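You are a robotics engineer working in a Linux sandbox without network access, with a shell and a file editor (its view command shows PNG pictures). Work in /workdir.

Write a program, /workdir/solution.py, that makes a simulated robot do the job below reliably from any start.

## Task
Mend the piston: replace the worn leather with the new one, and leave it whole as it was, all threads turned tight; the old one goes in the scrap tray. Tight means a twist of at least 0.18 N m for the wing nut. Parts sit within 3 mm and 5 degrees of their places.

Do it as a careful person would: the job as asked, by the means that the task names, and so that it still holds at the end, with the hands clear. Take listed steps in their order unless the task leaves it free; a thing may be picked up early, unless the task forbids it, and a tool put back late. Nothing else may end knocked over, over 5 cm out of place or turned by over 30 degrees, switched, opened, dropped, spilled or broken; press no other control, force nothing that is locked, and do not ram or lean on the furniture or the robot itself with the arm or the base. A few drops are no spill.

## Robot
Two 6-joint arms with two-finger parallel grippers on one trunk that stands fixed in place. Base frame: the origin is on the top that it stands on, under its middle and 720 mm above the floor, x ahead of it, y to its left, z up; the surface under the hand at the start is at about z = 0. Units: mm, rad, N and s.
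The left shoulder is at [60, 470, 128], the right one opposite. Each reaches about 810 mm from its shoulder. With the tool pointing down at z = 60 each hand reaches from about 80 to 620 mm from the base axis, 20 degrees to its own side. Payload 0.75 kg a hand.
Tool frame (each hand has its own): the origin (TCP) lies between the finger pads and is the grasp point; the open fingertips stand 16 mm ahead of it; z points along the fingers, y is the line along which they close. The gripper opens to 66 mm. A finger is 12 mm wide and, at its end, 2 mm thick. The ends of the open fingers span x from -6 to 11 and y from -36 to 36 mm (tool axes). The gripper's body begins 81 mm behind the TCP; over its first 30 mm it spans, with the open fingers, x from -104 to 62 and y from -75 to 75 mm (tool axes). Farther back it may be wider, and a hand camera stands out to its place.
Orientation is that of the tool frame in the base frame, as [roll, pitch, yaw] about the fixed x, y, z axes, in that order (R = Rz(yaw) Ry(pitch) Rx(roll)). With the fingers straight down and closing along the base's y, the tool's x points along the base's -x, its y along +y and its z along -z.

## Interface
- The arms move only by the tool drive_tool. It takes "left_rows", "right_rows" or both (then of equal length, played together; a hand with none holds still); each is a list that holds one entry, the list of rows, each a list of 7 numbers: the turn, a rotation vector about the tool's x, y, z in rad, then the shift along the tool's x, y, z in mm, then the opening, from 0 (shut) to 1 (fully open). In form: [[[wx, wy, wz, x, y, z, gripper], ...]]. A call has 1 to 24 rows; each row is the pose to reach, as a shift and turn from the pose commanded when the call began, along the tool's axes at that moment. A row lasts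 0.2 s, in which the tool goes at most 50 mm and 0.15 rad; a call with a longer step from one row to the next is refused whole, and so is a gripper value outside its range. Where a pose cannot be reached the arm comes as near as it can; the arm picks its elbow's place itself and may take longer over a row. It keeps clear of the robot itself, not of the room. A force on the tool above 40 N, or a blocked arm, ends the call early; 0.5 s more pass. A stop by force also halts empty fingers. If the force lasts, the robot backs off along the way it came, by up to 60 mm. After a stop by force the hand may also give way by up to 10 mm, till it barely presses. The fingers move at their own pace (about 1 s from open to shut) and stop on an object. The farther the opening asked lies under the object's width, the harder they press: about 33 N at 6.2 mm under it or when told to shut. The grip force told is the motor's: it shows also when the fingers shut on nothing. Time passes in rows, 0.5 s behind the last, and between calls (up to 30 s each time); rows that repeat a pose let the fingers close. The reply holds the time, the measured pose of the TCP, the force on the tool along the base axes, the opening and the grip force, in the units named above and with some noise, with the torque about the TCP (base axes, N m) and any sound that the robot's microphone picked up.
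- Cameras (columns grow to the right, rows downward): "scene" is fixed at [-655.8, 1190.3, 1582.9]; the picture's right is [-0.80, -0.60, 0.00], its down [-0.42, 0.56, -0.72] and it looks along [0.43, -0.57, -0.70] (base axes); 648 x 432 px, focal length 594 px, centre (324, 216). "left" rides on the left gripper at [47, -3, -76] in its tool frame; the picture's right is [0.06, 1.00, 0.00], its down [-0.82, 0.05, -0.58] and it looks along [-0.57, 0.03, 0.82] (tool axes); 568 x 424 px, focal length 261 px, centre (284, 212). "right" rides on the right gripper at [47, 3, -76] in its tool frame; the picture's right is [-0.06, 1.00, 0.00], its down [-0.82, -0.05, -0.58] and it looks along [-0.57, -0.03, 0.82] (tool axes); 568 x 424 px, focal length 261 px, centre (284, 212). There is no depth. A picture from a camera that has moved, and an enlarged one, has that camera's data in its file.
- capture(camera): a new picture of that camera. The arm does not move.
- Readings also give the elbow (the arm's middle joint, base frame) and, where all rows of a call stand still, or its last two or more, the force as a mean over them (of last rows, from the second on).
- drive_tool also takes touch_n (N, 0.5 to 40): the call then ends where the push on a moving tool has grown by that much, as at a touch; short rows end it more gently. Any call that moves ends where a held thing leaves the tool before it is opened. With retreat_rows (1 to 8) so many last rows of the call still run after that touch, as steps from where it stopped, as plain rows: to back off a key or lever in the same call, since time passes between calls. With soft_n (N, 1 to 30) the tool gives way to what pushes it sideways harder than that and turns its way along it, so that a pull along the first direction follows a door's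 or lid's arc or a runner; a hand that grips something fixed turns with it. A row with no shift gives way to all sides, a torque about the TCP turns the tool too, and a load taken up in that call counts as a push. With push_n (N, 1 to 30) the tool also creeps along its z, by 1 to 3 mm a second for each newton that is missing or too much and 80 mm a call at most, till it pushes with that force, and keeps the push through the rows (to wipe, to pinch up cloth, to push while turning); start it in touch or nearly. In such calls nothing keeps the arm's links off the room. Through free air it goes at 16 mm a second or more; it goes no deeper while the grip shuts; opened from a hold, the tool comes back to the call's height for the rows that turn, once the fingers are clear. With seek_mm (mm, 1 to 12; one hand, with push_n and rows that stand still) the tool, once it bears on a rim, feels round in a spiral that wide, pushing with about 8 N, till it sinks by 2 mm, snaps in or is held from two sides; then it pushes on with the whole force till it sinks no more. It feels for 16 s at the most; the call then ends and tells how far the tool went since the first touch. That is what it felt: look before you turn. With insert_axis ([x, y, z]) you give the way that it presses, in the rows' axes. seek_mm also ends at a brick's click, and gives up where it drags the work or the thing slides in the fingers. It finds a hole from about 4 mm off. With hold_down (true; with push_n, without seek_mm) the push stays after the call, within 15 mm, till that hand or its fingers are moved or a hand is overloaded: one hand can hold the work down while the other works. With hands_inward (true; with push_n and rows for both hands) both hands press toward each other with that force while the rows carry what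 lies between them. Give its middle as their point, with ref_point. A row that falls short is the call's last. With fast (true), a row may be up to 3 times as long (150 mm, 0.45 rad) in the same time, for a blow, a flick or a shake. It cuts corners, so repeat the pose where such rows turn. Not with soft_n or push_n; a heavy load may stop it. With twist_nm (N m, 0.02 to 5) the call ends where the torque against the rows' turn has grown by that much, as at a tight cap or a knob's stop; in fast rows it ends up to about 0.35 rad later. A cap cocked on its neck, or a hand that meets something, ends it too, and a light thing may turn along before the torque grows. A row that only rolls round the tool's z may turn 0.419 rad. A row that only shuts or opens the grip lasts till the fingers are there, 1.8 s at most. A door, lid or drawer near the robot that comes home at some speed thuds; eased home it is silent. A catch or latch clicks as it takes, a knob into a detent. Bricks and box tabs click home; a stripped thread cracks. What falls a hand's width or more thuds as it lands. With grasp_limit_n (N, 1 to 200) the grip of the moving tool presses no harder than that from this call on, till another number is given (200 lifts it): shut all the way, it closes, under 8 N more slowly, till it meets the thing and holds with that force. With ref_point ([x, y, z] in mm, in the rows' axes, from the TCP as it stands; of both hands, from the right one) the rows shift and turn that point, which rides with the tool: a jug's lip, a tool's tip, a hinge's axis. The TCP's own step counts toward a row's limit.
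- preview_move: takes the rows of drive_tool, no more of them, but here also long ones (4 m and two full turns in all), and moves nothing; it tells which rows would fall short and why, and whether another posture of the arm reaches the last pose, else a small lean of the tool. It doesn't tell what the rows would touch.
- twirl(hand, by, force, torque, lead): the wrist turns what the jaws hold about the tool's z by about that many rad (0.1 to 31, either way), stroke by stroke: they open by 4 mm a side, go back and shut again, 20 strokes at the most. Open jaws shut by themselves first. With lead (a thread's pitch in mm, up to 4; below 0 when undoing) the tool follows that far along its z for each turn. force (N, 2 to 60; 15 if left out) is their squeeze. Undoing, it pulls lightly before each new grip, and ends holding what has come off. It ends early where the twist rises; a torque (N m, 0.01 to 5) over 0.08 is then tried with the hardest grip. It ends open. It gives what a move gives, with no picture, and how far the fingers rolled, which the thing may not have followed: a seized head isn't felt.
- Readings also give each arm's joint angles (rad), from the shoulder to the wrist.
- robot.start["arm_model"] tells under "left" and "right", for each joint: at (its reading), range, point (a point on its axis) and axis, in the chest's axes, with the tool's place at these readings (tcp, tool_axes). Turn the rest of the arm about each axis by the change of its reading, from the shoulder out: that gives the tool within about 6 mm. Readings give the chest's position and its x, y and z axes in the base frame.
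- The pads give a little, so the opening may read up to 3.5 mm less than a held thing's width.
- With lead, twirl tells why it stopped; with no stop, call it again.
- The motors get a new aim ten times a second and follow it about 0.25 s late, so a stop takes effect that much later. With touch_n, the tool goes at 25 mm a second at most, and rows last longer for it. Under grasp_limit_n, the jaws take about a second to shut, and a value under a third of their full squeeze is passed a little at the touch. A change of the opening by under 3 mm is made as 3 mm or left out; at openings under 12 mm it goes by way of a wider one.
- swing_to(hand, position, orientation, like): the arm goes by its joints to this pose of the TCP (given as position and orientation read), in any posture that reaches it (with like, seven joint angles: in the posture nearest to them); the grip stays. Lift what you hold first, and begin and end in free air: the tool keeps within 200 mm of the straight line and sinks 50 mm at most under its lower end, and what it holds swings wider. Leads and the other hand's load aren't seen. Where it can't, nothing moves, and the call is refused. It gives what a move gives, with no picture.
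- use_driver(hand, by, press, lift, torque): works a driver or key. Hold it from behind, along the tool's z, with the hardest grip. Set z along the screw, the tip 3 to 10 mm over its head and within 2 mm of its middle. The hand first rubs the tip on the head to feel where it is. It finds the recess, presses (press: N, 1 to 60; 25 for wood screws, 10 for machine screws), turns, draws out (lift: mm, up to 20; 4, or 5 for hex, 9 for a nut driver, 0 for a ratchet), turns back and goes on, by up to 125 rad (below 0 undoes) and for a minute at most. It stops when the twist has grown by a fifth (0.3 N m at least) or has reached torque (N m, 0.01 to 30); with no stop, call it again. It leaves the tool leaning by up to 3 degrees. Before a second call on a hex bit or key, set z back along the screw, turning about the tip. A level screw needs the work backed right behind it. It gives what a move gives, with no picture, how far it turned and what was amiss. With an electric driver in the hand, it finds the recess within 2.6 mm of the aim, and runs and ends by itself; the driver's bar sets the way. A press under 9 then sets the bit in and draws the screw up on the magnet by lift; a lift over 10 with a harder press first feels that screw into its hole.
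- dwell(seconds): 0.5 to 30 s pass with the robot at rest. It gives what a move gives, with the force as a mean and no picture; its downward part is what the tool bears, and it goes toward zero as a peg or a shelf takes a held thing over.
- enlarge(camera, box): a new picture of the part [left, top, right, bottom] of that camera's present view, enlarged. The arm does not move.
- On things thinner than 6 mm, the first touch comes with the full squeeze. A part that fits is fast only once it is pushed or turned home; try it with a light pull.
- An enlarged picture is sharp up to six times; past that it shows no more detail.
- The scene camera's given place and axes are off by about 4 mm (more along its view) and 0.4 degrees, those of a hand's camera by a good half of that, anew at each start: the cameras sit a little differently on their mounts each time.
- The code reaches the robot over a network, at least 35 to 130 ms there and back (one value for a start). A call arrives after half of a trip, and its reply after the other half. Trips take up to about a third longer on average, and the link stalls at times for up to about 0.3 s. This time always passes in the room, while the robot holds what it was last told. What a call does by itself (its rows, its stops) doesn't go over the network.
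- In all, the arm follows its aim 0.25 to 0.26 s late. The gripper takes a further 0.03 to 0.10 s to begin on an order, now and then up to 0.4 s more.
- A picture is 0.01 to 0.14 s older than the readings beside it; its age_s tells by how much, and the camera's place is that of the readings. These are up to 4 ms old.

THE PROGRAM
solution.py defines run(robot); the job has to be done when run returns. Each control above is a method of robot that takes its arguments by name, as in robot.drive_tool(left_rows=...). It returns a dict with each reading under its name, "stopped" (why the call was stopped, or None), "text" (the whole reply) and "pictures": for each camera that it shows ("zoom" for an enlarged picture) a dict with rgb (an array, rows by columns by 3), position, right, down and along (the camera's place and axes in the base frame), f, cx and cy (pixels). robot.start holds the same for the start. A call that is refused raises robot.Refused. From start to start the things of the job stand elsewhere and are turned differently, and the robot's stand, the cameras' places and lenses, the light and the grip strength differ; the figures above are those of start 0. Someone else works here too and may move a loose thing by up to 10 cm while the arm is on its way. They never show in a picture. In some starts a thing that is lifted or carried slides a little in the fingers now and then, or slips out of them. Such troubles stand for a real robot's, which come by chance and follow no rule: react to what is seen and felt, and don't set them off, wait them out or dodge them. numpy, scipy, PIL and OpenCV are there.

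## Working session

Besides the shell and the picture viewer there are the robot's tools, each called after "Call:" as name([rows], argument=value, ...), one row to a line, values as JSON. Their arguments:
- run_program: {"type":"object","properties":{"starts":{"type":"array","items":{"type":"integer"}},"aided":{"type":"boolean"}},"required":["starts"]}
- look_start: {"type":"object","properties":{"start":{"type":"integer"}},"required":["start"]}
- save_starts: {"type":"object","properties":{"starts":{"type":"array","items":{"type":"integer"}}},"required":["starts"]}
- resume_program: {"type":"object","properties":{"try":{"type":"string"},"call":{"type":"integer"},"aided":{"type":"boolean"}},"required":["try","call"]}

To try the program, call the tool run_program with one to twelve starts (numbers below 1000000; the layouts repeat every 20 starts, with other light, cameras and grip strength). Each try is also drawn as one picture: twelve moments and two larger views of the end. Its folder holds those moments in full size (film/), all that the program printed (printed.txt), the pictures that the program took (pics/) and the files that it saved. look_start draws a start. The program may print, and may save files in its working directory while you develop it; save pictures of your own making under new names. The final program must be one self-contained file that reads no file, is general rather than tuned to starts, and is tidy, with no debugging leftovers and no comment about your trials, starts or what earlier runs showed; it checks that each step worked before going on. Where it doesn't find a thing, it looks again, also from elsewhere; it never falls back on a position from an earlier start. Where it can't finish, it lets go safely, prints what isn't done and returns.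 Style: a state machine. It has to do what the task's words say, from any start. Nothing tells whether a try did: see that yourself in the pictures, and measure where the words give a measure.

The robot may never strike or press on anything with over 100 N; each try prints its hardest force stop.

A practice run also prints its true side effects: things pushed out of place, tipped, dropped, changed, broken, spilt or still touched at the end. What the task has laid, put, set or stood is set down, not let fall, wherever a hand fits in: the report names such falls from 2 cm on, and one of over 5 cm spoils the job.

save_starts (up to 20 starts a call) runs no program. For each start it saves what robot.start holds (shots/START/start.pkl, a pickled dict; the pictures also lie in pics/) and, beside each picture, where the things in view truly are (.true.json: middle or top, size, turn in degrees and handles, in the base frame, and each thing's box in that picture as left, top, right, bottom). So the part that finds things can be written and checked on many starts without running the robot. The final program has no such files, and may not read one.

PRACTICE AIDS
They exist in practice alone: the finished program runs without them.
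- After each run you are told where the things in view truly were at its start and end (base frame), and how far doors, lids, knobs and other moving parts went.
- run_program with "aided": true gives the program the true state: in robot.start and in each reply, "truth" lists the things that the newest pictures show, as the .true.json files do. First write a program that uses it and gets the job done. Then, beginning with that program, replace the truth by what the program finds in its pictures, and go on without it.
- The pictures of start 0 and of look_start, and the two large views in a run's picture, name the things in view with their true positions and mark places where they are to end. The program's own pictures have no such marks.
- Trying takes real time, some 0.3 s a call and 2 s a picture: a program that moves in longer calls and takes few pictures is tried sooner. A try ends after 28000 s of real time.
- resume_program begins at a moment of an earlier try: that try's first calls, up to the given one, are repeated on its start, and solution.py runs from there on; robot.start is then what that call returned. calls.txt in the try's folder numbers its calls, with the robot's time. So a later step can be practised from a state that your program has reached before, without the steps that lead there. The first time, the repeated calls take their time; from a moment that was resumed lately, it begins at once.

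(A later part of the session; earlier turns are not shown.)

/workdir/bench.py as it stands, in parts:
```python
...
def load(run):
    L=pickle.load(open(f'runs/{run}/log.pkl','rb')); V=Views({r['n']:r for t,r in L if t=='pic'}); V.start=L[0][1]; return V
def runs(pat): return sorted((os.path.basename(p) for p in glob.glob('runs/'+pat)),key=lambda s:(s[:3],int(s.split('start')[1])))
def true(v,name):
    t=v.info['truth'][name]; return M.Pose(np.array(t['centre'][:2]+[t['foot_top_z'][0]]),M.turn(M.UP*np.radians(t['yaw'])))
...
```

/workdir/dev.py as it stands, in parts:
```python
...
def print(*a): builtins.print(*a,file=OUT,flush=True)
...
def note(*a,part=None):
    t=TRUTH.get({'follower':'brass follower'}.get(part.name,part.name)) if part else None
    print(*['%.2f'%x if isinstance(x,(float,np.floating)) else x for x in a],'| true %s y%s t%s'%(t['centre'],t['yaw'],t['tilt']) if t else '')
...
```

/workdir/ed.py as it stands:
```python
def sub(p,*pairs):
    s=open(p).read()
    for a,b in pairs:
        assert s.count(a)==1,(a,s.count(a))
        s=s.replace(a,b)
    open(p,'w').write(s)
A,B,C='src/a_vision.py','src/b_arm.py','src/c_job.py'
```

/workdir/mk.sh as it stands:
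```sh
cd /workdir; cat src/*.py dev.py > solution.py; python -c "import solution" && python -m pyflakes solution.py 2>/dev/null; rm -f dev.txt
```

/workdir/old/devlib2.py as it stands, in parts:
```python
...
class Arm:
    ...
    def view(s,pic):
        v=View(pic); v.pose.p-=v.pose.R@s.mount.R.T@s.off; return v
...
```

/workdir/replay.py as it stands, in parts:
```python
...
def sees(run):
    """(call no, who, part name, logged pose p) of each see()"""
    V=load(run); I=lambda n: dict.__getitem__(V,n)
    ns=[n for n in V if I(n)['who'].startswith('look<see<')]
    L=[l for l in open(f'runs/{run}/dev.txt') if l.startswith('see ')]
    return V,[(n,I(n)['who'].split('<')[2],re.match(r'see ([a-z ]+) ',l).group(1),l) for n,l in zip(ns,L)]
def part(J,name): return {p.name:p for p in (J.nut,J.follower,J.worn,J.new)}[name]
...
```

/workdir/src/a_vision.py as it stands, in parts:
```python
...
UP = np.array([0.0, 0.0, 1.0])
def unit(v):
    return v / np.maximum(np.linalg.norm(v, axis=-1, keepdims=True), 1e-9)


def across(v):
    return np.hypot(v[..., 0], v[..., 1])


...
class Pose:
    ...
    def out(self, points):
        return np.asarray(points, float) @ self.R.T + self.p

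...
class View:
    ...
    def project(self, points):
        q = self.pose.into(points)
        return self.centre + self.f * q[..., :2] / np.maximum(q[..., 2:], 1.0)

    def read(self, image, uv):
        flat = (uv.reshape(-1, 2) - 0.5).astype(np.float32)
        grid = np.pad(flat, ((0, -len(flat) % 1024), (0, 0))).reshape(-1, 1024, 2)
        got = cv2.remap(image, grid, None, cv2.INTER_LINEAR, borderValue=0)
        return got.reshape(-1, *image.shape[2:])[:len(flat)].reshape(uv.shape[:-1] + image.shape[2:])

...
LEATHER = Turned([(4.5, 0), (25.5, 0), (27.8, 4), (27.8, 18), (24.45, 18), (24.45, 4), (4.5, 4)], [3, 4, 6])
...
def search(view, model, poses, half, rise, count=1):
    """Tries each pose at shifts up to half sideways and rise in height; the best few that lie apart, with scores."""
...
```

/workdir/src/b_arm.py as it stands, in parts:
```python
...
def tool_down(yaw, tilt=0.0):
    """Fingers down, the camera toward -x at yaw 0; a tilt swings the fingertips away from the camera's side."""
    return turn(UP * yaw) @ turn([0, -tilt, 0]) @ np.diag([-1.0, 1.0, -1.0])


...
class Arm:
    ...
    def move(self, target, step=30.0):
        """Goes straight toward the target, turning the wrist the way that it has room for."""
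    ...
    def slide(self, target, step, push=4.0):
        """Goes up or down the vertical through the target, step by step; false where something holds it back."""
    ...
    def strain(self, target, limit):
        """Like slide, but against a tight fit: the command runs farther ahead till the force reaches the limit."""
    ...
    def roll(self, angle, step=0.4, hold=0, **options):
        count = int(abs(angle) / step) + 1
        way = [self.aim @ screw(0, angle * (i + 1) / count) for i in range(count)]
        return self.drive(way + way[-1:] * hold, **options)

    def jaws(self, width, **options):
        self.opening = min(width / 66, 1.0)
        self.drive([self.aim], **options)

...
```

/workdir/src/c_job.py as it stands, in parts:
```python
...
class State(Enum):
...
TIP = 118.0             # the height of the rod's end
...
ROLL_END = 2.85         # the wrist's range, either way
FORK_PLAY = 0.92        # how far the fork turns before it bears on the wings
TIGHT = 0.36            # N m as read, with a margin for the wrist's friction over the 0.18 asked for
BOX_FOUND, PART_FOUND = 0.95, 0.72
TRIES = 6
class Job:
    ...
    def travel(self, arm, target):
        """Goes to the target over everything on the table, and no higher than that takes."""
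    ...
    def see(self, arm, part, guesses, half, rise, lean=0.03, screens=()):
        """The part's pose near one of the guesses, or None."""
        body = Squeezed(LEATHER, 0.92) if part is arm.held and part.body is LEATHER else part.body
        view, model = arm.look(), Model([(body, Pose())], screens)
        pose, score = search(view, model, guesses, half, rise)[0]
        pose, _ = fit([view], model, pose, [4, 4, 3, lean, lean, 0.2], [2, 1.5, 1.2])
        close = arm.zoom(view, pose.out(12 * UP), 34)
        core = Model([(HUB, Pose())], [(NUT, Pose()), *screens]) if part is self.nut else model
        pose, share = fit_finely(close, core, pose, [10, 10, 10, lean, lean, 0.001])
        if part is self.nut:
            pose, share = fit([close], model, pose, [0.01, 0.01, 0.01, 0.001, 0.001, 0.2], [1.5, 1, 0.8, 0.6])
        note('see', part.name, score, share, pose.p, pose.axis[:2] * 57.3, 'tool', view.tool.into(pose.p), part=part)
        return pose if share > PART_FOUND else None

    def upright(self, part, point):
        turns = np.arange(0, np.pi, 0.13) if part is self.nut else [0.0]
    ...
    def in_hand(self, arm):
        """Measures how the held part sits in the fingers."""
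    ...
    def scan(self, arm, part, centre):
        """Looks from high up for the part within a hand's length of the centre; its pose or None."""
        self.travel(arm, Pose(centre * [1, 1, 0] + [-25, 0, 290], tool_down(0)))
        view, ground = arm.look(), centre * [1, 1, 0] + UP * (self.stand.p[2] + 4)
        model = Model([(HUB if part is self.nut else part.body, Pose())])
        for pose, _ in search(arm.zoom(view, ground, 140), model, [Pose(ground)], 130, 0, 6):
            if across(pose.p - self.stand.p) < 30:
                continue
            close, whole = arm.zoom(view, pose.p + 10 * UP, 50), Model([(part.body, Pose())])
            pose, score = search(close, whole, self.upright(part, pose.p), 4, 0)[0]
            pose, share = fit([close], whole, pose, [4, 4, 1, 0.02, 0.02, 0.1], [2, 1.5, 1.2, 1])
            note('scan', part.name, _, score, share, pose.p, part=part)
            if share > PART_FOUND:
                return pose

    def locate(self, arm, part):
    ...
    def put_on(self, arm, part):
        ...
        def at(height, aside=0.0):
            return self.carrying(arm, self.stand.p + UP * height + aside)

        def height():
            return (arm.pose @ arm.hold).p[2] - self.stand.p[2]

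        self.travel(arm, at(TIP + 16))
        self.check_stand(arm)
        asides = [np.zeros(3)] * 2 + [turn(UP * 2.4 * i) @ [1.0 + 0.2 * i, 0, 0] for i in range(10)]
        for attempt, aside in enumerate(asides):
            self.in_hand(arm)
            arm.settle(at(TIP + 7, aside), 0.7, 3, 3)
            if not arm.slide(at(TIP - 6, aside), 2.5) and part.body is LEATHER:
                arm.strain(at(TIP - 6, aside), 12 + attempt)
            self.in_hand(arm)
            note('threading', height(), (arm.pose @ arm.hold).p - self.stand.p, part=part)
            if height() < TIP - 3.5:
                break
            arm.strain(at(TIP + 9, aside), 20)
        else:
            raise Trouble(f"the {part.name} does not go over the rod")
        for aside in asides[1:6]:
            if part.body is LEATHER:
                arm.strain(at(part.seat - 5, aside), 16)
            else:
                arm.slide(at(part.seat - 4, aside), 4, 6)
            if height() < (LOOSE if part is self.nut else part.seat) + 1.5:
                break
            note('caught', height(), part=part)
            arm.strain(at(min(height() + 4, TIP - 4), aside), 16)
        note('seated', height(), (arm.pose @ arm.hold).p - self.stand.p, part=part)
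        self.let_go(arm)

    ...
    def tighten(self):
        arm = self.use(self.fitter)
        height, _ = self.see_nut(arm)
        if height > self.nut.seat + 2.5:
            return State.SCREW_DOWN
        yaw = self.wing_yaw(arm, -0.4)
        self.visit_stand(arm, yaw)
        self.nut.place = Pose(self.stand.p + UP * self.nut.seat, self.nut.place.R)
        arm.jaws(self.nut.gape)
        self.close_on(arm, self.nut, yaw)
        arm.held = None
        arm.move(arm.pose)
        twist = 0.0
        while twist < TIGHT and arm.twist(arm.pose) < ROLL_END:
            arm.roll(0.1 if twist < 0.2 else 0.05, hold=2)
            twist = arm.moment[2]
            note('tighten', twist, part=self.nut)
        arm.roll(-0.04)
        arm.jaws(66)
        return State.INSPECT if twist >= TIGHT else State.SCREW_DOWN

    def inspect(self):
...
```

```bash
cd /workdir && cat src/a_vision.py
```

```text
from collections import Counter
from contextlib import suppress
from dataclasses import dataclass
from enum import Enum

import cv2
import numpy as np
from scipy.spatial.transform import Rotation as Rot

UP = np.array([0.0, 0.0, 1.0])


def unit(v):
    return v / np.maximum(np.linalg.norm(v, axis=-1, keepdims=True), 1e-9)


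def across(v):
    return np.hypot(v[..., 0], v[..., 1])


def turn(vector):
    return Rot.from_rotvec(vector).as_matrix()


def rotvec(R):
    return Rot.from_matrix(R).as_rotvec()


def wrap(angle, period=2 * np.pi):
    return (angle + period / 2) % period - period / 2


def between(a, b):
    """The smallest rotation that takes direction a to direction b."""
    axis = np.cross(a, b)
    return turn(unit(axis) * np.arctan2(np.linalg.norm(axis), a @ b))


class Pose:
    def __init__(self, p=(0, 0, 0), R=np.eye(3)):
        self.p, self.R = np.array(p, float), np.array(R, float)

    def __matmul__(self, other):
        return Pose(self.out(other.p), self.R @ other.R)

    def __add__(self, shift):
        return Pose(self.p + shift, self.R)

    def inv(self):
        return Pose(-self.R.T @ self.p, self.R.T)

    def out(self, points):
        return np.asarray(points, float) @ self.R.T + self.p

    def into(self, points):
        return (np.asarray(points, float) - self.p) @ self.R

    @property
    def axis(self):
        return self.R[:, 2]

    @property
    def yaw(self):
        return np.arctan2(self.R[1, 0], self.R[0, 0])


def screw(z, angle=0.0):
    return Pose(UP * z, turn(UP * angle))


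class View:
    def __init__(self, picture):
        axes = np.column_stack([picture[k] for k in ("right", "down", "along")])
        self.pose = Pose(picture["position"], Rot.from_matrix(axes).as_matrix())
        self.f, self.centre = picture["f"], np.array([picture["cx"], picture["cy"]])
        self.rgb = cv2.GaussianBlur(picture["rgb"].astype(np.float32), (0, 0), 0.7)
        self.log = np.log(self.rgb + 12)
        self.free = np.ones(self.rgb.shape[:2], np.float32)
        self.size = np.array(self.free.shape[::-1])
        self.tool, self.gap = self.pose, 0.0

    def project(self, points):
        q = self.pose.into(points)
        return self.centre + self.f * q[..., :2] / np.maximum(q[..., 2:], 1.0)

    def read(self, image, uv):
        flat = (uv.reshape(-1, 2) - 0.5).astype(np.float32)
        grid = np.pad(flat, ((0, -len(flat) % 1024), (0, 0))).reshape(-1, 1024, 2)
        got = cv2.remap(image, grid, None, cv2.INTER_LINEAR, borderValue=0)
        return got.reshape(-1, *image.shape[2:])[:len(flat)].reshape(uv.shape[:-1] + image.shape[2:])

    def cover(self, points):
        hull = cv2.convexHull(np.clip(self.project(points), -9e3, 9e3).astype(np.int32))
        cv2.fillConvexPoly(self.free, hull, 0)

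    def cover_fingers(self, tool, width):
        self.tool, self.gap = tool, width / 2 + 1.5
        corners = np.array([[9, -0.7, 16.5], [-2, -0.7, 16.5], [-35, 7.5, -70], [28, 41, -58],
                            [28, 110, -58], [-35, 110, -70], [17, 22, -18]]) + [0, width / 2, 0]
        for side in (-1, 1):
            self.cover(tool.out(corners * [1, side, 1]))

    def shows(self, points, lines):
        """Whether each point's line of pixels is in plain sight; the fingers hide nothing that lies between them."""
        inside = ((lines > 1) & (lines < self.size - 1)).all((1, 2))
        return (self.read(self.free, lines).min(1) > 0.99) | inside & (np.abs(self.tool.into(points)[:, 1]) < self.gap)

    def tensor(self, blur):
        g = cv2.GaussianBlur(self.log, (0, 0), blur)
        gx, gy = (cv2.Sobel(g, cv2.CV_32F, *d, scale=0.125 * (0.7 + blur)) for d in ((1, 0), (0, 1)))
        return np.stack([(gx * gx).sum(2), (gx * gy).sum(2), (gy * gy).sum(2)], -1) * self.free[..., None]


def segment(a, b, step=2.0):
    a, b = np.array(a, float), np.array(b, float)
    n = max(2, int(np.linalg.norm(b - a) / step))
    return a + ((np.arange(n) + 0.5) / n)[:, None] * (b - a), np.tile(unit(b - a), (n, 1))


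class Outline:
    """A polygon in (r, z), with a quick test of what lies inside it."""

    def __init__(self, corners):
        self.corners = np.array(corners, float)
        self.map = np.zeros((1302, 302), np.uint8)
        cv2.fillPoly(self.map, [np.round(self.corners * 10 + [0, 1]).astype(np.int32)], 1)
        self.map = cv2.erode(self.map, np.ones((3, 3), np.uint8))

    def holds(self, r, z):
        return self.map[np.clip(z * 10 + 1.5, 0, 1301).astype(int), np.clip(r * 10 + 0.5, 0, 301).astype(int)] > 0

    def sides(self):
        return zip(self.corners, np.roll(self.corners, -1, 0))


class Turned:
    """A solid of revolution, with or without a pair of flat wings along its x."""

    def __init__(self, profile, rings, wing=None):
        self.profile, self.rings, self.wing = Outline(profile), rings, wing and Outline(wing)

    def holds(self, q):
        inside = self.profile.holds(np.hypot(q[..., 0], q[..., 1]), q[..., 2])
        if self.wing:
            inside |= (np.abs(q[..., 1]) < 1.9) & self.wing.holds(np.abs(q[..., 0]), q[..., 2])
        return inside

    def lines(self, eye):
        for r, z in self.profile.corners[self.rings]:
            a = np.linspace(0, 2 * np.pi, int(16 + 2 * r), endpoint=False)
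            yield np.c_[r * np.cos(a), r * np.sin(a), 0 * a + z], np.c_[-np.sin(a), np.cos(a), 0 * a]
        for (r, z0), (r1, z1) in self.profile.sides():
            if r == r1 and z1 > z0 + 5 and np.hypot(*eye[:2]) > 1.2 * r:
                for side in (-1, 1):
                    a = np.arctan2(eye[1], eye[0]) + side * np.arccos(r / np.hypot(*eye[:2]))
                    yield segment(*([r * np.cos(a), r * np.sin(a), z] for z in (z0, z1)), 3.0)
        if self.wing:
            for (r0, z0), (r1, z1) in list(self.wing.sides())[:-1]:
                for x in (-1, 1):
                    for y in (-2, 2):
                        yield segment([x * r0, y, z0], [x * r1, y, z1])


class Squeezed:
    """A body that has been pressed to a share of its width along its y."""

    def __init__(self, body, share):
        self.body, self.scale = body, np.array([1, share, 1])

    def holds(self, q):
        return self.body.holds(q / self.scale)

    def lines(self, eye):
        for p, t in self.body.lines(eye / self.scale):
            yield p * self.scale, unit(t * self.scale)


class Slab:
    """A flat box on the table, seen by its outline; its edges are rounded."""

    def __init__(self, a, b, top, radius, material):
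        self.a, self.b, self.top, self.radius, self.material = a, b, top, radius, material

    def holds(self, q):
        return np.zeros(q.shape[:-1], bool)

    def lines(self, eye):
        a, b, top, rho = self.a, self.b, self.top, self.radius
        for n, reach, half in (([1, 0, 0], a, b), ([0, 1, 0], b, a), ([-1, 0, 0], a, b), ([0, -1, 0], b, a)):
            n = np.array(n, float)
            t = np.cross(UP, n)
            m = unit(np.cross(t, eye - n * reach - UP * top / 2))
            m *= np.sign(m @ n)
            mid = n * (reach - rho) + UP * (top - rho if m[2] > 0 else rho) + rho * m
            yield segment(mid + t * (4 - half), mid + t * (half - 4), 3.0)


class Model:
    """Bodies at fixed places in one frame; 'screens' only hide what is behind them."""

    def __init__(self, bodies, screens=()):
        self.bodies, self.screens = list(bodies), list(screens)

    def edges(self, eye):
        P, T, K = [], [], []
        for body, place in self.bodies:
            for p, t in body.lines(place.into(eye)):
                P.append(place.out(p))
                T.append(t @ place.R.T)
                K.append(np.full(len(p), isinstance(body, Slab)))
        P, T, K = map(np.concatenate, (P, T, K))
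        steps = np.r_[np.arange(0.7, 30, 0.7), np.arange(30, 170, 2.0)]
        rays = P[:, None] + unit(eye - P)[:, None] * steps[:, None]
        seen = np.ones(len(P), bool)
        for body, place in self.bodies + self.screens:
            seen &= ~body.holds(place.into(rays)).any(1)
        return P[seen], T[seen], K[seen]


PLATE = Slab(70, 55, 14, 3, "paint")
BOARD = Slab(80, 110, 8, 1, "pale")
TRAY = Slab(65, 65, 28, 1, "steel")
ROD = Turned([(0, 64), (20.9, 64), (20.9, 70), (3.9, 70), (3.9, 116.3), (2.85, 118), (0, 118)], [2, 5])
LEATHER = Turned([(4.5, 0), (25.5, 0), (27.8, 4), (27.8, 18), (24.45, 18), (24.45, 4), (4.5, 4)], [3, 4, 6])
FOLLOWER = Turned([(4.5, 0), (21.95, 0), (21.95, 6), (10.9, 6), (10.9, 30), (4.5, 30)], [2, 3, 4, 5])
HUB = Turned([(4.25, 0), (9.4, 0), (9.4, 11), (4.25, 11)], [0, 1, 2, 3])
NUT = Turned(HUB.profile.corners, HUB.rings, [(9, 0), (18, 8), (23, 17), (22, 22), (16, 21), (9, 11)])


def match(view, model, pose, reach):
    """Looks across each edge of the model for the nearest edge of the picture."""
    P, T, slab = model.edges(pose.into(view.pose.p))
    W = pose.out(P)
    uv = view.project(W)
    t = unit(view.project(pose.out(P + 0.1 * T)) - uv)
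    n = np.c_[-t[:, 1], t[:, 0]]
    q = view.pose.into(W)
    scale = view.f / q[:, 2]
    span = max(2.5, reach * np.median(scale))
    s = np.arange(-np.ceil(span) - 1, np.ceil(span) + 1.1, 0.5)
    line = uv[:, None] + s[:, None] * n[:, None]
    band = line[:, :, None] + np.array([-1.0, 0, 1])[:, None] * t[:, None, None]
    colour = view.read(view.rgb, band).mean(2)
    change = colour[:, 2:] - colour[:, :-2]
    slope = np.linalg.norm(change / (colour.mean(1, keepdims=True) + 12), axis=-1)
    slope = np.where(slab[:, None], np.maximum(change[..., 0] - change[..., 1], 0) / 50, slope)
    s = s[2:-2]
    a, b, c = slope[:, :-2], slope[:, 1:-1], slope[:, 2:]
    merit = np.where((b > a) & (b >= c), b, 0) * np.exp(-(s / span) ** 2)
    i, j = np.arange(len(P)), merit.argmax(1)
    a, b, c = a[i, j], b[i, j], c[i, j]
    off = s[j] + 0.25 * (a - c) / np.minimum(a - 2 * b + c, -1e-6)
    free = view.shows(W, line)
    weight = np.where(merit[i, j] > 0, b * b / (b * b + 0.04 ** 2), 0)
    g = np.c_[n, -(n * q[:, :2]).sum(1) / q[:, 2]] @ view.pose.R.T
    return np.c_[g, np.cross(W - pose.p, g)][free], (off / scale)[free], weight[free]


def fit(views, model, guess, spread, reaches):
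    """The pose at which the model's edges lie on the pictures' edges, and the share of them that do."""
    pose = guess
    prior = np.diag(1 / np.square(spread))
    for reach in reaches:
        J, e, w = map(np.concatenate, zip(*[match(v, model, pose, reach) for v in views]))
        drift = np.r_[pose.p - guess.p, rotvec(pose.R @ guess.R.T)]
        step = np.zeros(6)
        for soft in (reach, reach / 2, reach / 3, reach / 4):
            u = w / (1 + ((e - J @ step) / soft) ** 2) ** 2
            step = np.linalg.solve((J.T * u) @ J + prior, (J.T * u) @ e - prior @ drift)
        pose = Pose(pose.p + step[:3], turn(step[3:]) @ pose.R)
    return pose, np.sum(w * (np.abs(e - J @ step) < reach)) / max(len(w), 30)


def fit_finely(view, model, guess, spread):
    """Like fit, from several depths, since a part that is nearer looks much like one that is larger."""
    def closeness(found):
        _, e, w = match(view, model, found[0], 0.8)
        return np.sum(w * np.exp(-(e / 0.25) ** 2)) / max(len(w), 30)

    ray = unit(guess.out(10 * UP) - view.pose.p)
    return max((fit([view], model, guess + depth * ray, spread, [1.2, 1, 0.8, 0.6, 0.6]) for depth in (-8, -4, 0, 4, 8)),
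               key=closeness)


def edge_score(view, field, points, tangents):
    uv = view.project(points)
    t = unit(view.project(points + 0.1 * tangents) - uv)
    xx, xy, yy = np.moveaxis(view.read(field, uv), -1, 0)
    crosswise = xx * t[..., 1] ** 2 - 2 * xy * t[..., 0] * t[..., 1] + yy * t[..., 0] ** 2
    return ((2 * crosswise - xx - yy) / (xx + yy + 0.04 ** 2)).mean(-1)


def grid(half, step, rise=0.0):
    s, z = (np.arange(-round(h / d), round(h / d) + 1) * d for h, d in ((half, step), (rise, 1.5 * step)))
    return np.stack(np.meshgrid(s, s, z), -1).reshape(-1, 3)


def search(view, model, poses, half, rise, count=1):
    """Tries each pose at shifts up to half sideways and rise in height; the best few that lie apart, with scores."""
    field, scores = view.tensor(1.5), []
    shifts = grid(half, 2.5 * max(view.pose.into(poses[0].p)[2], 80) / view.f, rise)
    for pose in poses:
        P, T, _ = model.edges(pose.into(view.pose.p))
        P, T = pose.out(P), T @ pose.R.T
        scores.append(np.concatenate([edge_score(view, field, P + part[:, None], T)
                                      for part in np.array_split(shifts, 1 + len(shifts) // 2000)]))
    which, score, found = np.argmax(scores, 0), np.max(scores, 0), []
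    for _ in range(count):
        i = score.argmax()
        found.append((poses[which[i]] + shifts[i], score[i]))
        score = np.where(across(shifts - shifts[i]) < 12, -1, score)
    return found


def search_lean(view, model, pose):
    P, T, slab = model.edges(pose.into(view.pose.p))
    P, T = P[~slab], T[~slab]
    leans = np.radians(grid(4, 0.25))
    score = edge_score(view, view.tensor(0.5), pose.out(P + np.cross(leans[:, None], P - 8 * UP)), T @ pose.R.T)
    R = turn(leans[score.argmax()])
    return pose @ Pose(8 * UP - R @ UP * 8, R)


def materials(view):
    """Masks of the table's wood, the stand's green paint, the pale board and bare steel, by their hue beside wood."""
    hue = np.log((view.rgb[..., :2] + 2) / (view.rgb[..., 1:] + 2))
    brown = (hue[..., 0] > 0.25) & (hue[..., 1] > 0.3) & (view.rgb[..., 0] > 60) & (view.free > 0)
    sample = hue[brown] if brown.any() else np.array([[0.5, 0.6]])
    red, yellow = np.moveaxis(hue - np.median(sample[sample[:, 0] >= np.median(sample[:, 0]) - 0.05], 0), -1, 0)
    wood = (np.abs(red) < 0.17) & (np.abs(yellow) < 0.25)
    paint = (red < -0.38) & (yellow > -0.45) & (view.rgb[..., 1] > 15)
    pale = (np.abs(red + 0.26) < 0.11) & (np.abs(yellow + 0.31) < 0.14)
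    masks = dict(wood=wood, paint=paint, pale=pale, steel=~wood & ~paint & ~pale & (yellow < -0.3))
    return {name: (mask * view.free).astype(np.float32) for name, mask in masks.items()}


def find_box(view, box, centre, half):
    """Where the box's outline best parts its material from the table's wood, and how well (2 at best)."""
    masks = materials(view)
    s = np.arange(-half - 150, half + 151, 2.0)
    X, Y = np.meshgrid(centre[0] + s, centre[1] + s)
    uv = view.project(np.stack([X, Y, np.full(X.shape, 0.8 * box.top)], -1))
    contrast, seen = view.read(masks[box.material] - masks["wood"], uv), view.read(view.free, uv)

    def mean(band):
        band = (band / band.sum()).astype(np.float32)
        return cv2.matchTemplate(contrast, band, cv2.TM_CCORR) / np.maximum(cv2.matchTemplate(seen, band, cv2.TM_CCORR), 0.4)

    k = np.arange(-75, 76) * 2.0
    best = (None, -9.0)
    for yaw in np.radians(np.arange(0, 180, 3)):
        u = np.abs(k * np.cos(yaw) + k[:, None] * np.sin(yaw))
        v = np.abs(-k * np.sin(yaw) + k[:, None] * np.cos(yaw))
        d = np.maximum(u - box.a, v - box.b)
        score = mean((d < 0) & (d > -20)) - mean((d > 0) & (d < 14))
        i, j = np.unravel_index(score.argmax(), score.shape)
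        if score[i, j] > best[1]:
            best = Pose([X[i + 75, j + 75], Y[i + 75, j + 75], 0], turn(UP * yaw)), score[i, j]
    return best


class Fingers:
    """The outline of the open fingers as the hand's own camera sees it."""

    def holds(self, q):
        return np.zeros(q.shape[:-1], bool)

    def lines(self, eye):
        for s in (-1, 1):
            yield segment([6.6, s * 32.9, 15.9], [0, s * 32.9, 15.9], 0.8)
            yield segment([-2.6, s * 33.2, 12.8], [-19, s * 37.8, -32], 2.4)
            yield segment([13.2, s * 45.4, -8.4], [8.6, s * 35.6, 14.3], 1.3)


def find_fingers(view, tool):
    model = Model([(Fingers(), Pose())])
    guess, _ = search(view, model, [tool], 8, 8)[0]
    pose, share = fit([view], model, guess, [5, 5, 5, .002, .002, .002], [1.5, 1, .8, .6])
    return tool.into(pose.p), share
```

```bash
cd /workdir && ls runs | tail -20; grep -vE "^  #" runs/021_start12/dev.txt | awk '/STATE FIT_NUT/{f=1} f' | cut -c1-170 | head -90
```

```text
017_start2
017_start4
018_start2
019_start2
020_start0
020_start1
020_start4
020_start7
021_start10
021_start11
021_start12
021_start13
021_start14
021_start3
021_start5
021_start6
021_start8
021_start9
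022_start11
023_start11
STATE FIT_NUT 
stand 1.51 0.95 [243.62 -36.65 121.95] [-0.01  0.  ] 
see wing nut 0.19 0.70 [243.62 -36.65 112.52] [ 0.33 -0.28] tool [ 1.8  -0.69 43.11] | true [200.0, -270.0, 19.0] y-174.0 t0
see wing nut 0.58 0.86 [ 200.97 -271.21    9.32] [0.06 0.01] tool [ 3.8  -0.96 86.45] | true [200.0, -270.0, 19.0] y-174.0 t0
see wing nut 0.58 0.90 [ 201.39 -271.12    8.03] [0.02 0.23] tool [ 1.39 -0.81 54.06] | true [200.0, -270.0, 19.0] y-174.0 t0
see wing nut 0.64 0.95 [243.04 -35.54 136.73] [-1.1 -0.3] tool [ 1.68 -0.08 19.28] | true [240.0, -34.0, 147.0] y179.0 t0
see wing nut 0.54 0.93 [244.66 -36.05 116.72] [-2.08  1.22] tool [ 0.2  -0.61 21.48] | true [241.0, -34.0, 129.0] y178.0 t1
threading 112.77 [  1.04   0.59 112.77] | true [241.0, -34.0, 129.0] y178.0 t1
caught 112.72 | true [241.0, -34.0, 129.0] y179.0 t4
caught 112.72 | true [241.0, -35.0, 129.0] y179.0 t3
caught 112.71 | true [240.0, -33.0, 129.0] y178.0 t3
seated 112.33 [ -0.31  -0.61 112.33] | true [240.0, -36.0, 129.0] y178.0 t2
STATE FIT_NUT 
stand 1.42 0.96 [243.73 -35.8  121.31] [0.   0.39] 
see wing nut 0.23 0.72 [242.56 -36.76 113.76] [ 0.05 -0.58] tool [ 3.19 -1.07 39.45] | true [228.0, -116.0, 11.0] y176.0 t0
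see wing nut 0.34 0.58 [229.87 -22.18 122.69] [ 0.08 -0.16] tool [15.68 12.6  80.71] | true [228.0, -116.0, 11.0] y176.0 t0
scan wing nut 0.73 0.65 0.95 [ 228.44 -113.59    7.25] | true [228.0, -116.0, 11.0] y176.0 t0
see wing nut 0.66 0.93 [ 228.59 -116.73    2.81] [-0.06  0.21] tool [ 2.36 -3.5  89.48] | true [228.0, -116.0, 11.0] y176.0 t0
see wing nut 0.70 0.95 [ 228.93 -116.95    1.37] [-0.22  0.12] tool [ 1.36 -1.31 54.43] | true [228.0, -116.0, 11.0] y176.0 t0
Trying to set the wing nut on the rod: the fingers met something over the wing nut.
STATE FIT_NUT 
stand 1.43 0.94 [243.62 -35.84 121.71] [ 0.07 -0.27] 
stand 1.39 0.95 [243.47 -36.38 121.95] [-0.08 -0.1 ] 
see wing nut 0.25 0.69 [242.25 -36.43 113.57] [-0.13 -0.13] tool [ 1.85 -0.6  39.41] | true [228.0, -116.0, 11.0] y176.0 t0
see wing nut 0.62 0.95 [ 228.8  -117.47    1.78] [-0.11  0.09] tool [ 2.61 -0.22 82.35] | true [228.0, -116.0, 11.0] y176.0 t0
see wing nut 0.77 0.91 [ 228.82 -117.08    2.01] [-0.2  -0.06] tool [ 2.48  0.67 51.87] | true [228.0, -116.0, 11.0] y176.0 t0
Trying to set the wing nut on the rod: the fingers met something over the wing nut.
STATE FIT_NUT 
stand 1.46 0.95 [243.87 -35.57 121.97] [0.23 0.39] 
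stand 1.39 0.95 [243.66 -36.48 122.01] [-0.25 -0.4 ] 
see wing nut 0.20 0.71 [242.35 -35.54 114.86] [-0.16 -1.27] tool [ 3.29 -0.82 39.14] | true [228.0, -116.0, 11.0] y176.0 t0
see wing nut 0.72 0.95 [ 229.11 -117.24    1.31] [-0.16 -0.05] tool [ 1.68 -0.82 86.19] | true [228.0, -116.0, 11.0] y176.0 t0
see wing nut 0.77 0.93 [ 228.24 -117.03    2.25] [-0.09 -0.32] tool [ 2.84 -0.77 51.  ] | true [228.0, -116.0, 11.0] y176.0 t0
Trying to set the wing nut on the rod: the fingers met something over the wing nut.
STATE FIT_NUT 
stand 1.48 0.95 [243.98 -35.92 121.91] [0.26 0.34] 
stand 1.42 0.96 [243.77 -36.34 122.08] [-0.23 -0.33] 
see wing nut 0.19 0.70 [243.63 -36.53 112.29] [-0.17 -0.24] tool [ 3.   -2.81 42.09] | true [228.0, -116.0, 11.0] y176.0 t0
see wing nut 0.68 0.95 [ 228.91 -117.41    0.91] [-0.07  0.22] tool [-0.73 -2.53 85.32] | true [228.0, -116.0, 11.0] y176.0 t0
see wing nut 0.79 0.95 [ 228.81 -117.08    1.47] [-0.26  0.49] tool [ 1.4  -0.56 51.18] | true [228.0, -116.0, 11.0] y176.0 t0
Trying to set the wing nut on the rod: the fingers met something over the wing nut.
STATE FIT_NUT 
stand 1.48 0.95 [244.08 -35.53 122.04] [0.27 0.36] 
stand 1.38 0.96 [243.88 -36.32 122.19] [-0.25 -0.35] 
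see wing nut 0.16 0.71 [242.57 -35.35 115.42] [-0.39 -0.31] tool [ 3.71 -2.04 39.37] | true [228.0, -116.0, 11.0] y176.0 t0
see wing nut 0.71 0.94 [ 228.75 -117.34    1.75] [-0.09  0.11] tool [ 1.96 -0.16 87.4 ] | true [228.0, -116.0, 11.0] y176.0 t0
see wing nut 0.79 0.94 [ 228.78 -116.98    1.85] [-0.1  -0.19] tool [ 0.71 -0.9  52.36] | true [228.0, -116.0, 11.0] y176.0 t0
Trying to set the wing nut on the rod: the fingers met something over the wing nut.
Not done: set the wing nut on the rod; screw the wing nut down; tighten the wing nut; check the result
real 916 cpu 41
```

```bash
cd /workdir && grep -m1 -B14 "met something" runs/021_start12/dev.txt | cut -c1-200; ls runs/021_start12 runs/021_start12/film; python - <<'E'
import json,glob
for f in glob.glob('shots/12/pics/*scene.true.json')+glob.glob('shots/12/*scene.true.json'):
    d=json.load(open(f))
    for t in (d if isinstance(d,list) else d.get('things',d)): print({k:t[k] for k in t if k in('name','centre','top','size','yaw')})
    break
E
```

```text
  #504 travel<from_above<locate r t 593.5 p [245.7 -35.6 203. ] lead [ -2 -30 -20   0   6 -12] F [-2.4 -2.7 -2.7] Mz -0.05 q7 1.18 w 65.9 0.2
see wing nut 0.34 0.58 [229.87 -22.18 122.69] [ 0.08 -0.16] tool [15.68 12.6  80.71] | true [228.0, -116.0, 11.0] y176.0 t0
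  #507 travel<scan<locate r t 596.3 p [217.5 -35.2 307.3] lead [ -1 -14   1  -1  -2 -13] F [-3.5 -9.5 -6.3] Mz -0.01 q7 1.22 w 65.9 0.0
scan wing nut 0.73 0.65 0.95 [ 228.44 -113.59    7.25] | true [228.0, -116.0, 11.0] y176.0 t0
  #511 travel<from_above<locate r t 599.2 p [221.  -78.  160.9] lead [ -7 -39   5   2  -7  -8] F [2.6 6.1 1.6] Mz 0.0 q7 1.19 w 65.9 0.0
  #512 travel<from_above<locate r t 600.5 p [ 231.4 -113.8  155.2] lead [ -5 -39   1  -1  -1  -5] F [3.5 7.  0.8] Mz -0.01 q7 1.13 w 65.9 0.0
  #513 travel<from_above<locate r t 602.1 p [ 230.6 -113.8   92.3] lead [ 1 -1 -4 -1  3 -5] F [0.8 1.  3.3] Mz -0.03 q7 1.14 w 65.9 0.1
see wing nut 0.66 0.93 [ 228.59 -116.73    2.81] [-0.06  0.21] tool [ 2.36 -3.5  89.48] | true [228.0, -116.0, 11.0] y176.0 t0
  #516 jaws<fetch<fit_part r t 604.3 p [ 230.5 -114.1   90.9] lead [ 1 -4 -4  0  3 -1] F [-0.1 -0.2  1.4] Mz -0.03 q7 1.13 w 35.8 0.1
  #517 travel<fetch<fit_part r t 605.7 p [ 230.4 -115.8   55.2] lead [-5 -5  5  1 -8 -7] F [0.  1.6 2.8] Mz -0.04 q7 1.19 w 35.8 0.1
see wing nut 0.70 0.95 [ 228.93 -116.95    1.37] [-0.22  0.12] tool [ 1.36 -1.31 54.43] | true [228.0, -116.0, 11.0] y176.0 t0
  #520 slide<close_on<fetch r t 607.2 p [ 230.7 -117.8   45.2] lead [ -5  -4   1  -1  -5 -11] F [0.  1.2 1.7] Mz -0.03 q7 1.19 w 35.8 0.0
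  #521 slide<close_on<fetch r t 608.3 p [ 231.6 -117.1   37.3] lead [ -1   1  -2   1  -2 -14] F [0.6 0.9 2.8] Mz -0.01 q7 1.19 w 35.8 0.1
  #522 slide<close_on<fetch r t 609.5 p [ 232.  -116.4   35.4] lead [ -2  15   5   5 -15  -6] F [ 0.6 -6.1 19.4] Mz -0.03 q7 1.18 w 34.2 0.0
Trying to set the wing nut on the rod: the fingers met something over the wing nut.
runs/021_start12:
calls.txt
dev.txt
film
film.png
log.pkl
pics
printed.txt
solution.py

runs/021_start12/film:
00_0s.png
01_35s.png
02_58s.png
03_93s.png
04_134s.png
05_190s.png
06_238s.png
07_329s.png
08_450s.png
09_584s.png
10_649s.png
11_733s.png
{'name': 'clamped piston rod', 'centre': [242.0, -36.0, 59.0], 'size': [140.0, 110.0, 118.0], 'yaw': -113.0}
{'name': 'new leather', 'centre': [227.0, -190.0, 17.0], 'size': [56.0, 56.0, 18.0], 'yaw': -73.0}
{'name': 'brass follower', 'centre': [242.0, -36.0, 89.0], 'size': [44.0, 44.0, 30.0], 'yaw': -113.0}
{'name': 'wing nut', 'centre': [242.0, -36.0, 115.0], 'size': [46.0, 19.0, 22.0], 'yaw': -113.0}
{'name': 'worn leather', 'centre': [242.0, -36.0, 79.0], 'size': [56.0, 56.0, 18.0], 'yaw': -113.0}
{'name': 'plunger scrap', 'top': [196.0, 160.0, 4.0], 'size': [124.0, 124.0], 'yaw': -86.0}
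{'name': 'piston leaflet', 'centre': [468.0, -51.0, 133.0], 'size': [420.0, 193.0, 265.0], 'yaw': -88.0}
{'name': 'spares board', 'centre': [218.0, -225.0, 15.0], 'size': [160.0, 220.0, 30.0], 'yaw': -90.0}
{'name': 'scrap tray', 'centre': [196.0, 160.0, 14.0], 'size': [130.0, 130.0, 28.0], 'yaw': -86.0}
```

```bash
cd /workdir && cat bench.py replay.py t28.py | head -120
```

```text
import pickle,numpy as np,cv2,glob,types,os
np.set_printoptions(precision=2,suppress=True,linewidth=220)
def module(*files):
    M=types.ModuleType('M'); exec(compile(''.join(open(f).read() for f in files or sorted(glob.glob('src/*.py'))),'src','exec'),M.__dict__); return M
M=module()
class Views(dict):
    def __getitem__(s,n):
        r=dict.__getitem__(s,n); p=dict(r['pic'])
        if p['rgb'].ndim<3: p['rgb']=cv2.imdecode(p['rgb'],1)
        v=M.View(p); v.tool=M.Pose(*r['tool']); v.pose=M.Pose(*r['cam']) if 'cam' in r else v.pose+v.tool.R@-r['off']; v.cover_fingers(v.tool,r['width'])
        v.raw=p['rgb']; v.info=r; return v
def load(run):
    L=pickle.load(open(f'runs/{run}/log.pkl','rb')); V=Views({r['n']:r for t,r in L if t=='pic'}); V.start=L[0][1]; return V
def runs(pat): return sorted((os.path.basename(p) for p in glob.glob('runs/'+pat)),key=lambda s:(s[:3],int(s.split('start')[1])))
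def true(v,name):
    t=v.info['truth'][name]; return M.Pose(np.array(t['centre'][:2]+[t['foot_top_z'][0]]),M.turn(M.UP*np.radians(t['yaw'])))
def show(v,items=(),S=1.0,gain=.7,mask=False,text=''):
    im=cv2.resize(np.clip(255*(v.raw/255.)**gain,0,255).astype(np.uint8),None,fx=S,fy=S,interpolation=cv2.INTER_CUBIC)
    if mask: im[cv2.resize(v.free,im.shape[1::-1])<.5,2]=120
    for model,pose in items:
        P=model.edges(pose.into(v.pose.p))[0]
        for u in v.project(pose.out(P))*S-.5: cv2.circle(im,tuple(np.round(np.clip(u,-9e3,9e3)*16).astype(int)),12,(0,255,255),-1,cv2.LINE_AA,4)
    cv2.putText(im,'%s %s'%(v.info['n'],text),(4,14),0,.45,(255,255,255),1)
    return im
def sheet(ims,cols,f='tmp/a.png'):
    ims=list(ims); h,w=ims[0].shape[:2]; ims=[cv2.resize(i,(w,h)) for i in ims]
    ims+=[ims[0]*0]*(-len(ims)%cols)
    cv2.imwrite(f,np.vstack([np.hstack(ims[i:i+cols]) for i in range(0,len(ims),cols)])[...,::-1])
from bench import *
import re
NOTES=[]
M.note=lambda *a,part=None: NOTES.append(a)
class Fake:
    def __init__(s,V,n,held=None): s.V,s.n,s.held=V,n,held; s.v=V[n]; s.pose=s.v.tool; s.width=s.v.info['width']; s.lean=np.ones(3)
    def look(s): return s.v
    def zoom(s,*a): return s.V[s.n+1]
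def job():
    J=M.Job.__new__(M.Job); A=M.Arm; M.Arm=lambda *a:None
    class R: Refused=Exception
    J.__init__(R); M.Arm=A; return J
def sees(run):
    """(call no, who, part name, logged pose p) of each see()"""
    V=load(run); I=lambda n: dict.__getitem__(V,n)
    ns=[n for n in V if I(n)['who'].startswith('look<see<')]
    L=[l for l in open(f'runs/{run}/dev.txt') if l.startswith('see ')]
    return V,[(n,I(n)['who'].split('<')[2],re.match(r'see ([a-z ]+) ',l).group(1),l) for n,l in zip(ns,L)]
def part(J,name): return {p.name:p for p in (J.nut,J.follower,J.worn,J.new)}[name]
def tru(v,name): return v.info['truth'][{'follower':'brass follower'}.get(name,name)]
from replay import *
import sys
J=job(); res={}
for run in runs(sys.argv[1])[int(sys.argv[2])::2]:
    V=load(run); I=lambda n: dict.__getitem__(V,n)
    ns=iter([n for n in V if I(n)['who'].startswith('look<see<')])
    for l in open(f'runs/{run}/dev.txt'):
        if l.startswith('stand '): tip=np.array(re.search(r'\[([^]]*)\]',l).group(1).split(),float)
        if not l.startswith('see '): continue
        n=next(ns); who=I(n)['who'].split('<')[2]; name=re.match(r'see ([a-z ]+) ',l).group(1); p=part(J,name)
        if who=='in_hand': continue
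        a=Fake(V,n); t=tru(a.v,name); st=a.v.info['truth']['clamped piston rod']['centre']
        on=np.hypot(t['centre'][0]-st[0],t['centre'][1]-st[1])<3
        if who=='on_rod':
            J.stand=M.Pose(tip-118*M.UP)
            J.stack=[q for q in (J.worn,J.new,J.follower,J.nut) if q.name.replace('follower','brass follower') in a.v.info['truth'] and M.across(np.array(tru(a.v,q.name)['centre'])-st)<3]
            pose=J.on_rod(a,p); N=NOTES[-1]
            if on and t['tilt']<4 and abs(t['foot_top_z'][0]-p.seat)<8:
                d=N[4]-J.stand.p-[0,0,t['foot_top_z'][0]]; res.setdefault((who,name,'there'),[]).append([bool(pose),N[2],N[3],*d,np.hypot(*N[5])])
            else: res.setdefault((who,name,'absent'),[]).append([bool(pose),N[2],N[3],0,0,0,0])
        elif t['tilt']<4 and not on:
            old=np.array(re.search(r'\[([^]]*)\]',l).group(1).split(),float)
            if M.across(old-np.array(t['centre']))>14: continue
            pose=J.see(a,p,J.upright(p,old*[1,1,0]+[0,0,tip[2]-118+t['foot_top_z'][0]]),7,5); N=NOTES[-1]
            d=N[4]-old; d[2]=N[4][2]-(tip[2]-118+t['foot_top_z'][0])
            res.setdefault((who,name,''),[]).append([bool(pose),N[2],N[3],*d,np.hypot(*N[5])])
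pickle.dump(res,open('tmp/r%s.pkl'%sys.argv[2],'wb'))
```

```bash
cd /workdir && cat > t29.py <<'E'
from replay import *
res={}
for run in runs('02[01]_*'):
    V,S=sees(run)
    for n,who,name,l in S:
        if 'leather' not in name: continue
        p=np.array(re.search(r'\[([^]]*)\]',l).group(1).split(),float); share=float(l.split()[4])
        if share<.85: continue
        v=V[n+1]; a=np.linspace(0,6.28,40)
        pts=p+np.c_[26.1*np.cos(a),(24 if who=='in_hand' else 26.1)*np.sin(a),0*a+18]
        c=v.read(v.log,v.project(pts))
        res.setdefault((name,who),[]).append([np.median(c[:,0]-c[:,2]),np.exp(np.median(c[:,0]))-12])
for k,x in sorted(res.items()): x=np.array(x); print(k,len(x),x.min(0),np.median(x,0),x.max(0))
E
python t29.py
```

```text
('new leather', 'fetch') 15 [  0.94 137.93] [  1.11 177.85] [  1.14 247.41]
('new leather', 'from_above') 15 [  0.95 154.7 ] [  1.12 197.41] [  1.17 240.87]
('new leather', 'in_hand') 39 [  0.73 114.33] [  1.06 178.67] [  1.1  243.45]
('new leather', 'on_rod') 14 [  0.83 144.48] [  1.09 196.37] [  1.17 236.75]
('worn leather', 'in_hand') 14 [ 0.17 32.5 ] [ 0.29 47.54] [ 0.37 67.79]
('worn leather', 'in_tray') 22 [ 0.22 42.54] [ 0.31 54.68] [ 0.43 83.18]
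('worn leather', 'on_rod') 14 [ 0.17 47.14] [ 0.31 67.96] [ 0.4  92.03]
```

```bash
cd /workdir && cp -r src old/src_023 && python - <<'E'
from ed import *
sub(A,('''def find_box(view''','''def is_tan(view, leather):
    """Whether the rim of the leather at this pose has the colour of a new one; a worn one is dark grey."""
    a = np.linspace(0, 2 * np.pi, 40)
    colour = view.read(view.log, view.project(leather.out(np.c_[26 * np.cos(a), 25 * np.sin(a), 0 * a + 18])))
    return np.median(colour[:, 0] - colour[:, 2]) > 0.6


def find_box(view'''))
sub(C,('PART_FOUND = 0.95, 0.72','PART_FOUND = 0.95, 0.78'),
('TIGHT = 0.36 ','TIGHT = 0.4  '),
('''        return pose if share > PART_FOUND else None

''','''        return pose if share > PART_FOUND and self.right_colour(close, part, pose) else None

    def right_colour(self, view, part, pose):
        return part.body is not LEATHER or is_tan(view, pose) == (part is self.new)

'''),
('''            if share > PART_FOUND:
                return pose
''','''            if share > PART_FOUND and self.right_colour(close, part, pose):
                return pose
'''),
('''        self.travel(arm, Pose(centre * [1, 1, 0] + [-25, 0, 290], tool_down(0)))
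''','''        way = (centre - [25, 0, 0] - arm.shoulder) * [1, 1, 0]
        reach = np.clip(across(way), 180, 500)
        self.travel(arm, Pose(arm.shoulder * [1, 1, 0] + unit(way) * reach + 290 * UP, tool_down(0)))
'''),
('''            if not arm.slide(at(TIP - 6, aside), 2.5) and part.body is LEATHER:
                arm.strain(at(TIP - 6, aside), 12 + attempt)
            self.in_hand(arm)
''','''            if not arm.slide(at(TIP - 9, aside), 2.5) and part.body is LEATHER:
                arm.strain(at(TIP - 9, aside), 12 + attempt)
            arm.move(arm.pose)
            self.in_hand(arm)
'''),
('if height() < TIP - 3.5:','if height() < TIP - 4:'),
('else part.seat) + 1.5:','else part.seat) + 2.5:'),
('arm.strain(at(min(height() + 4, TIP - 4), aside), 16)','arm.strain(at(min(height() + 4, TIP - 6), aside), 16)'),
('''        twist = 0.0
        while twist < TIGHT and arm.twist(arm.pose) < ROLL_END:
            arm.roll(0.1 if twist < 0.2 else 0.05, hold=2)
            twist = arm.moment[2]
            note('tighten', twist, part=self.nut)
        arm.roll(-0.04)
        arm.jaws(66)
        return State.INSPECT if twist >= TIGHT else State.SCREW_DOWN
''','''        twists, tight = [0.0], False
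        while not tight and arm.twist(arm.pose) < ROLL_END:
            arm.roll(0.06 if twists[-1] < TIGHT / 2 else 0.03, hold=2)
            twists.append(arm.moment[2])
            tight = min(twists[-3:]) > TIGHT or twists[-1] > 2 * TIGHT
            note('tighten', twists[-1], part=self.nut)
        arm.roll(-0.04)
        arm.jaws(66)
        return State.INSPECT if tight else State.SCREW_DOWN
'''))
E
sh mk.sh
```

```text
(no output)
```

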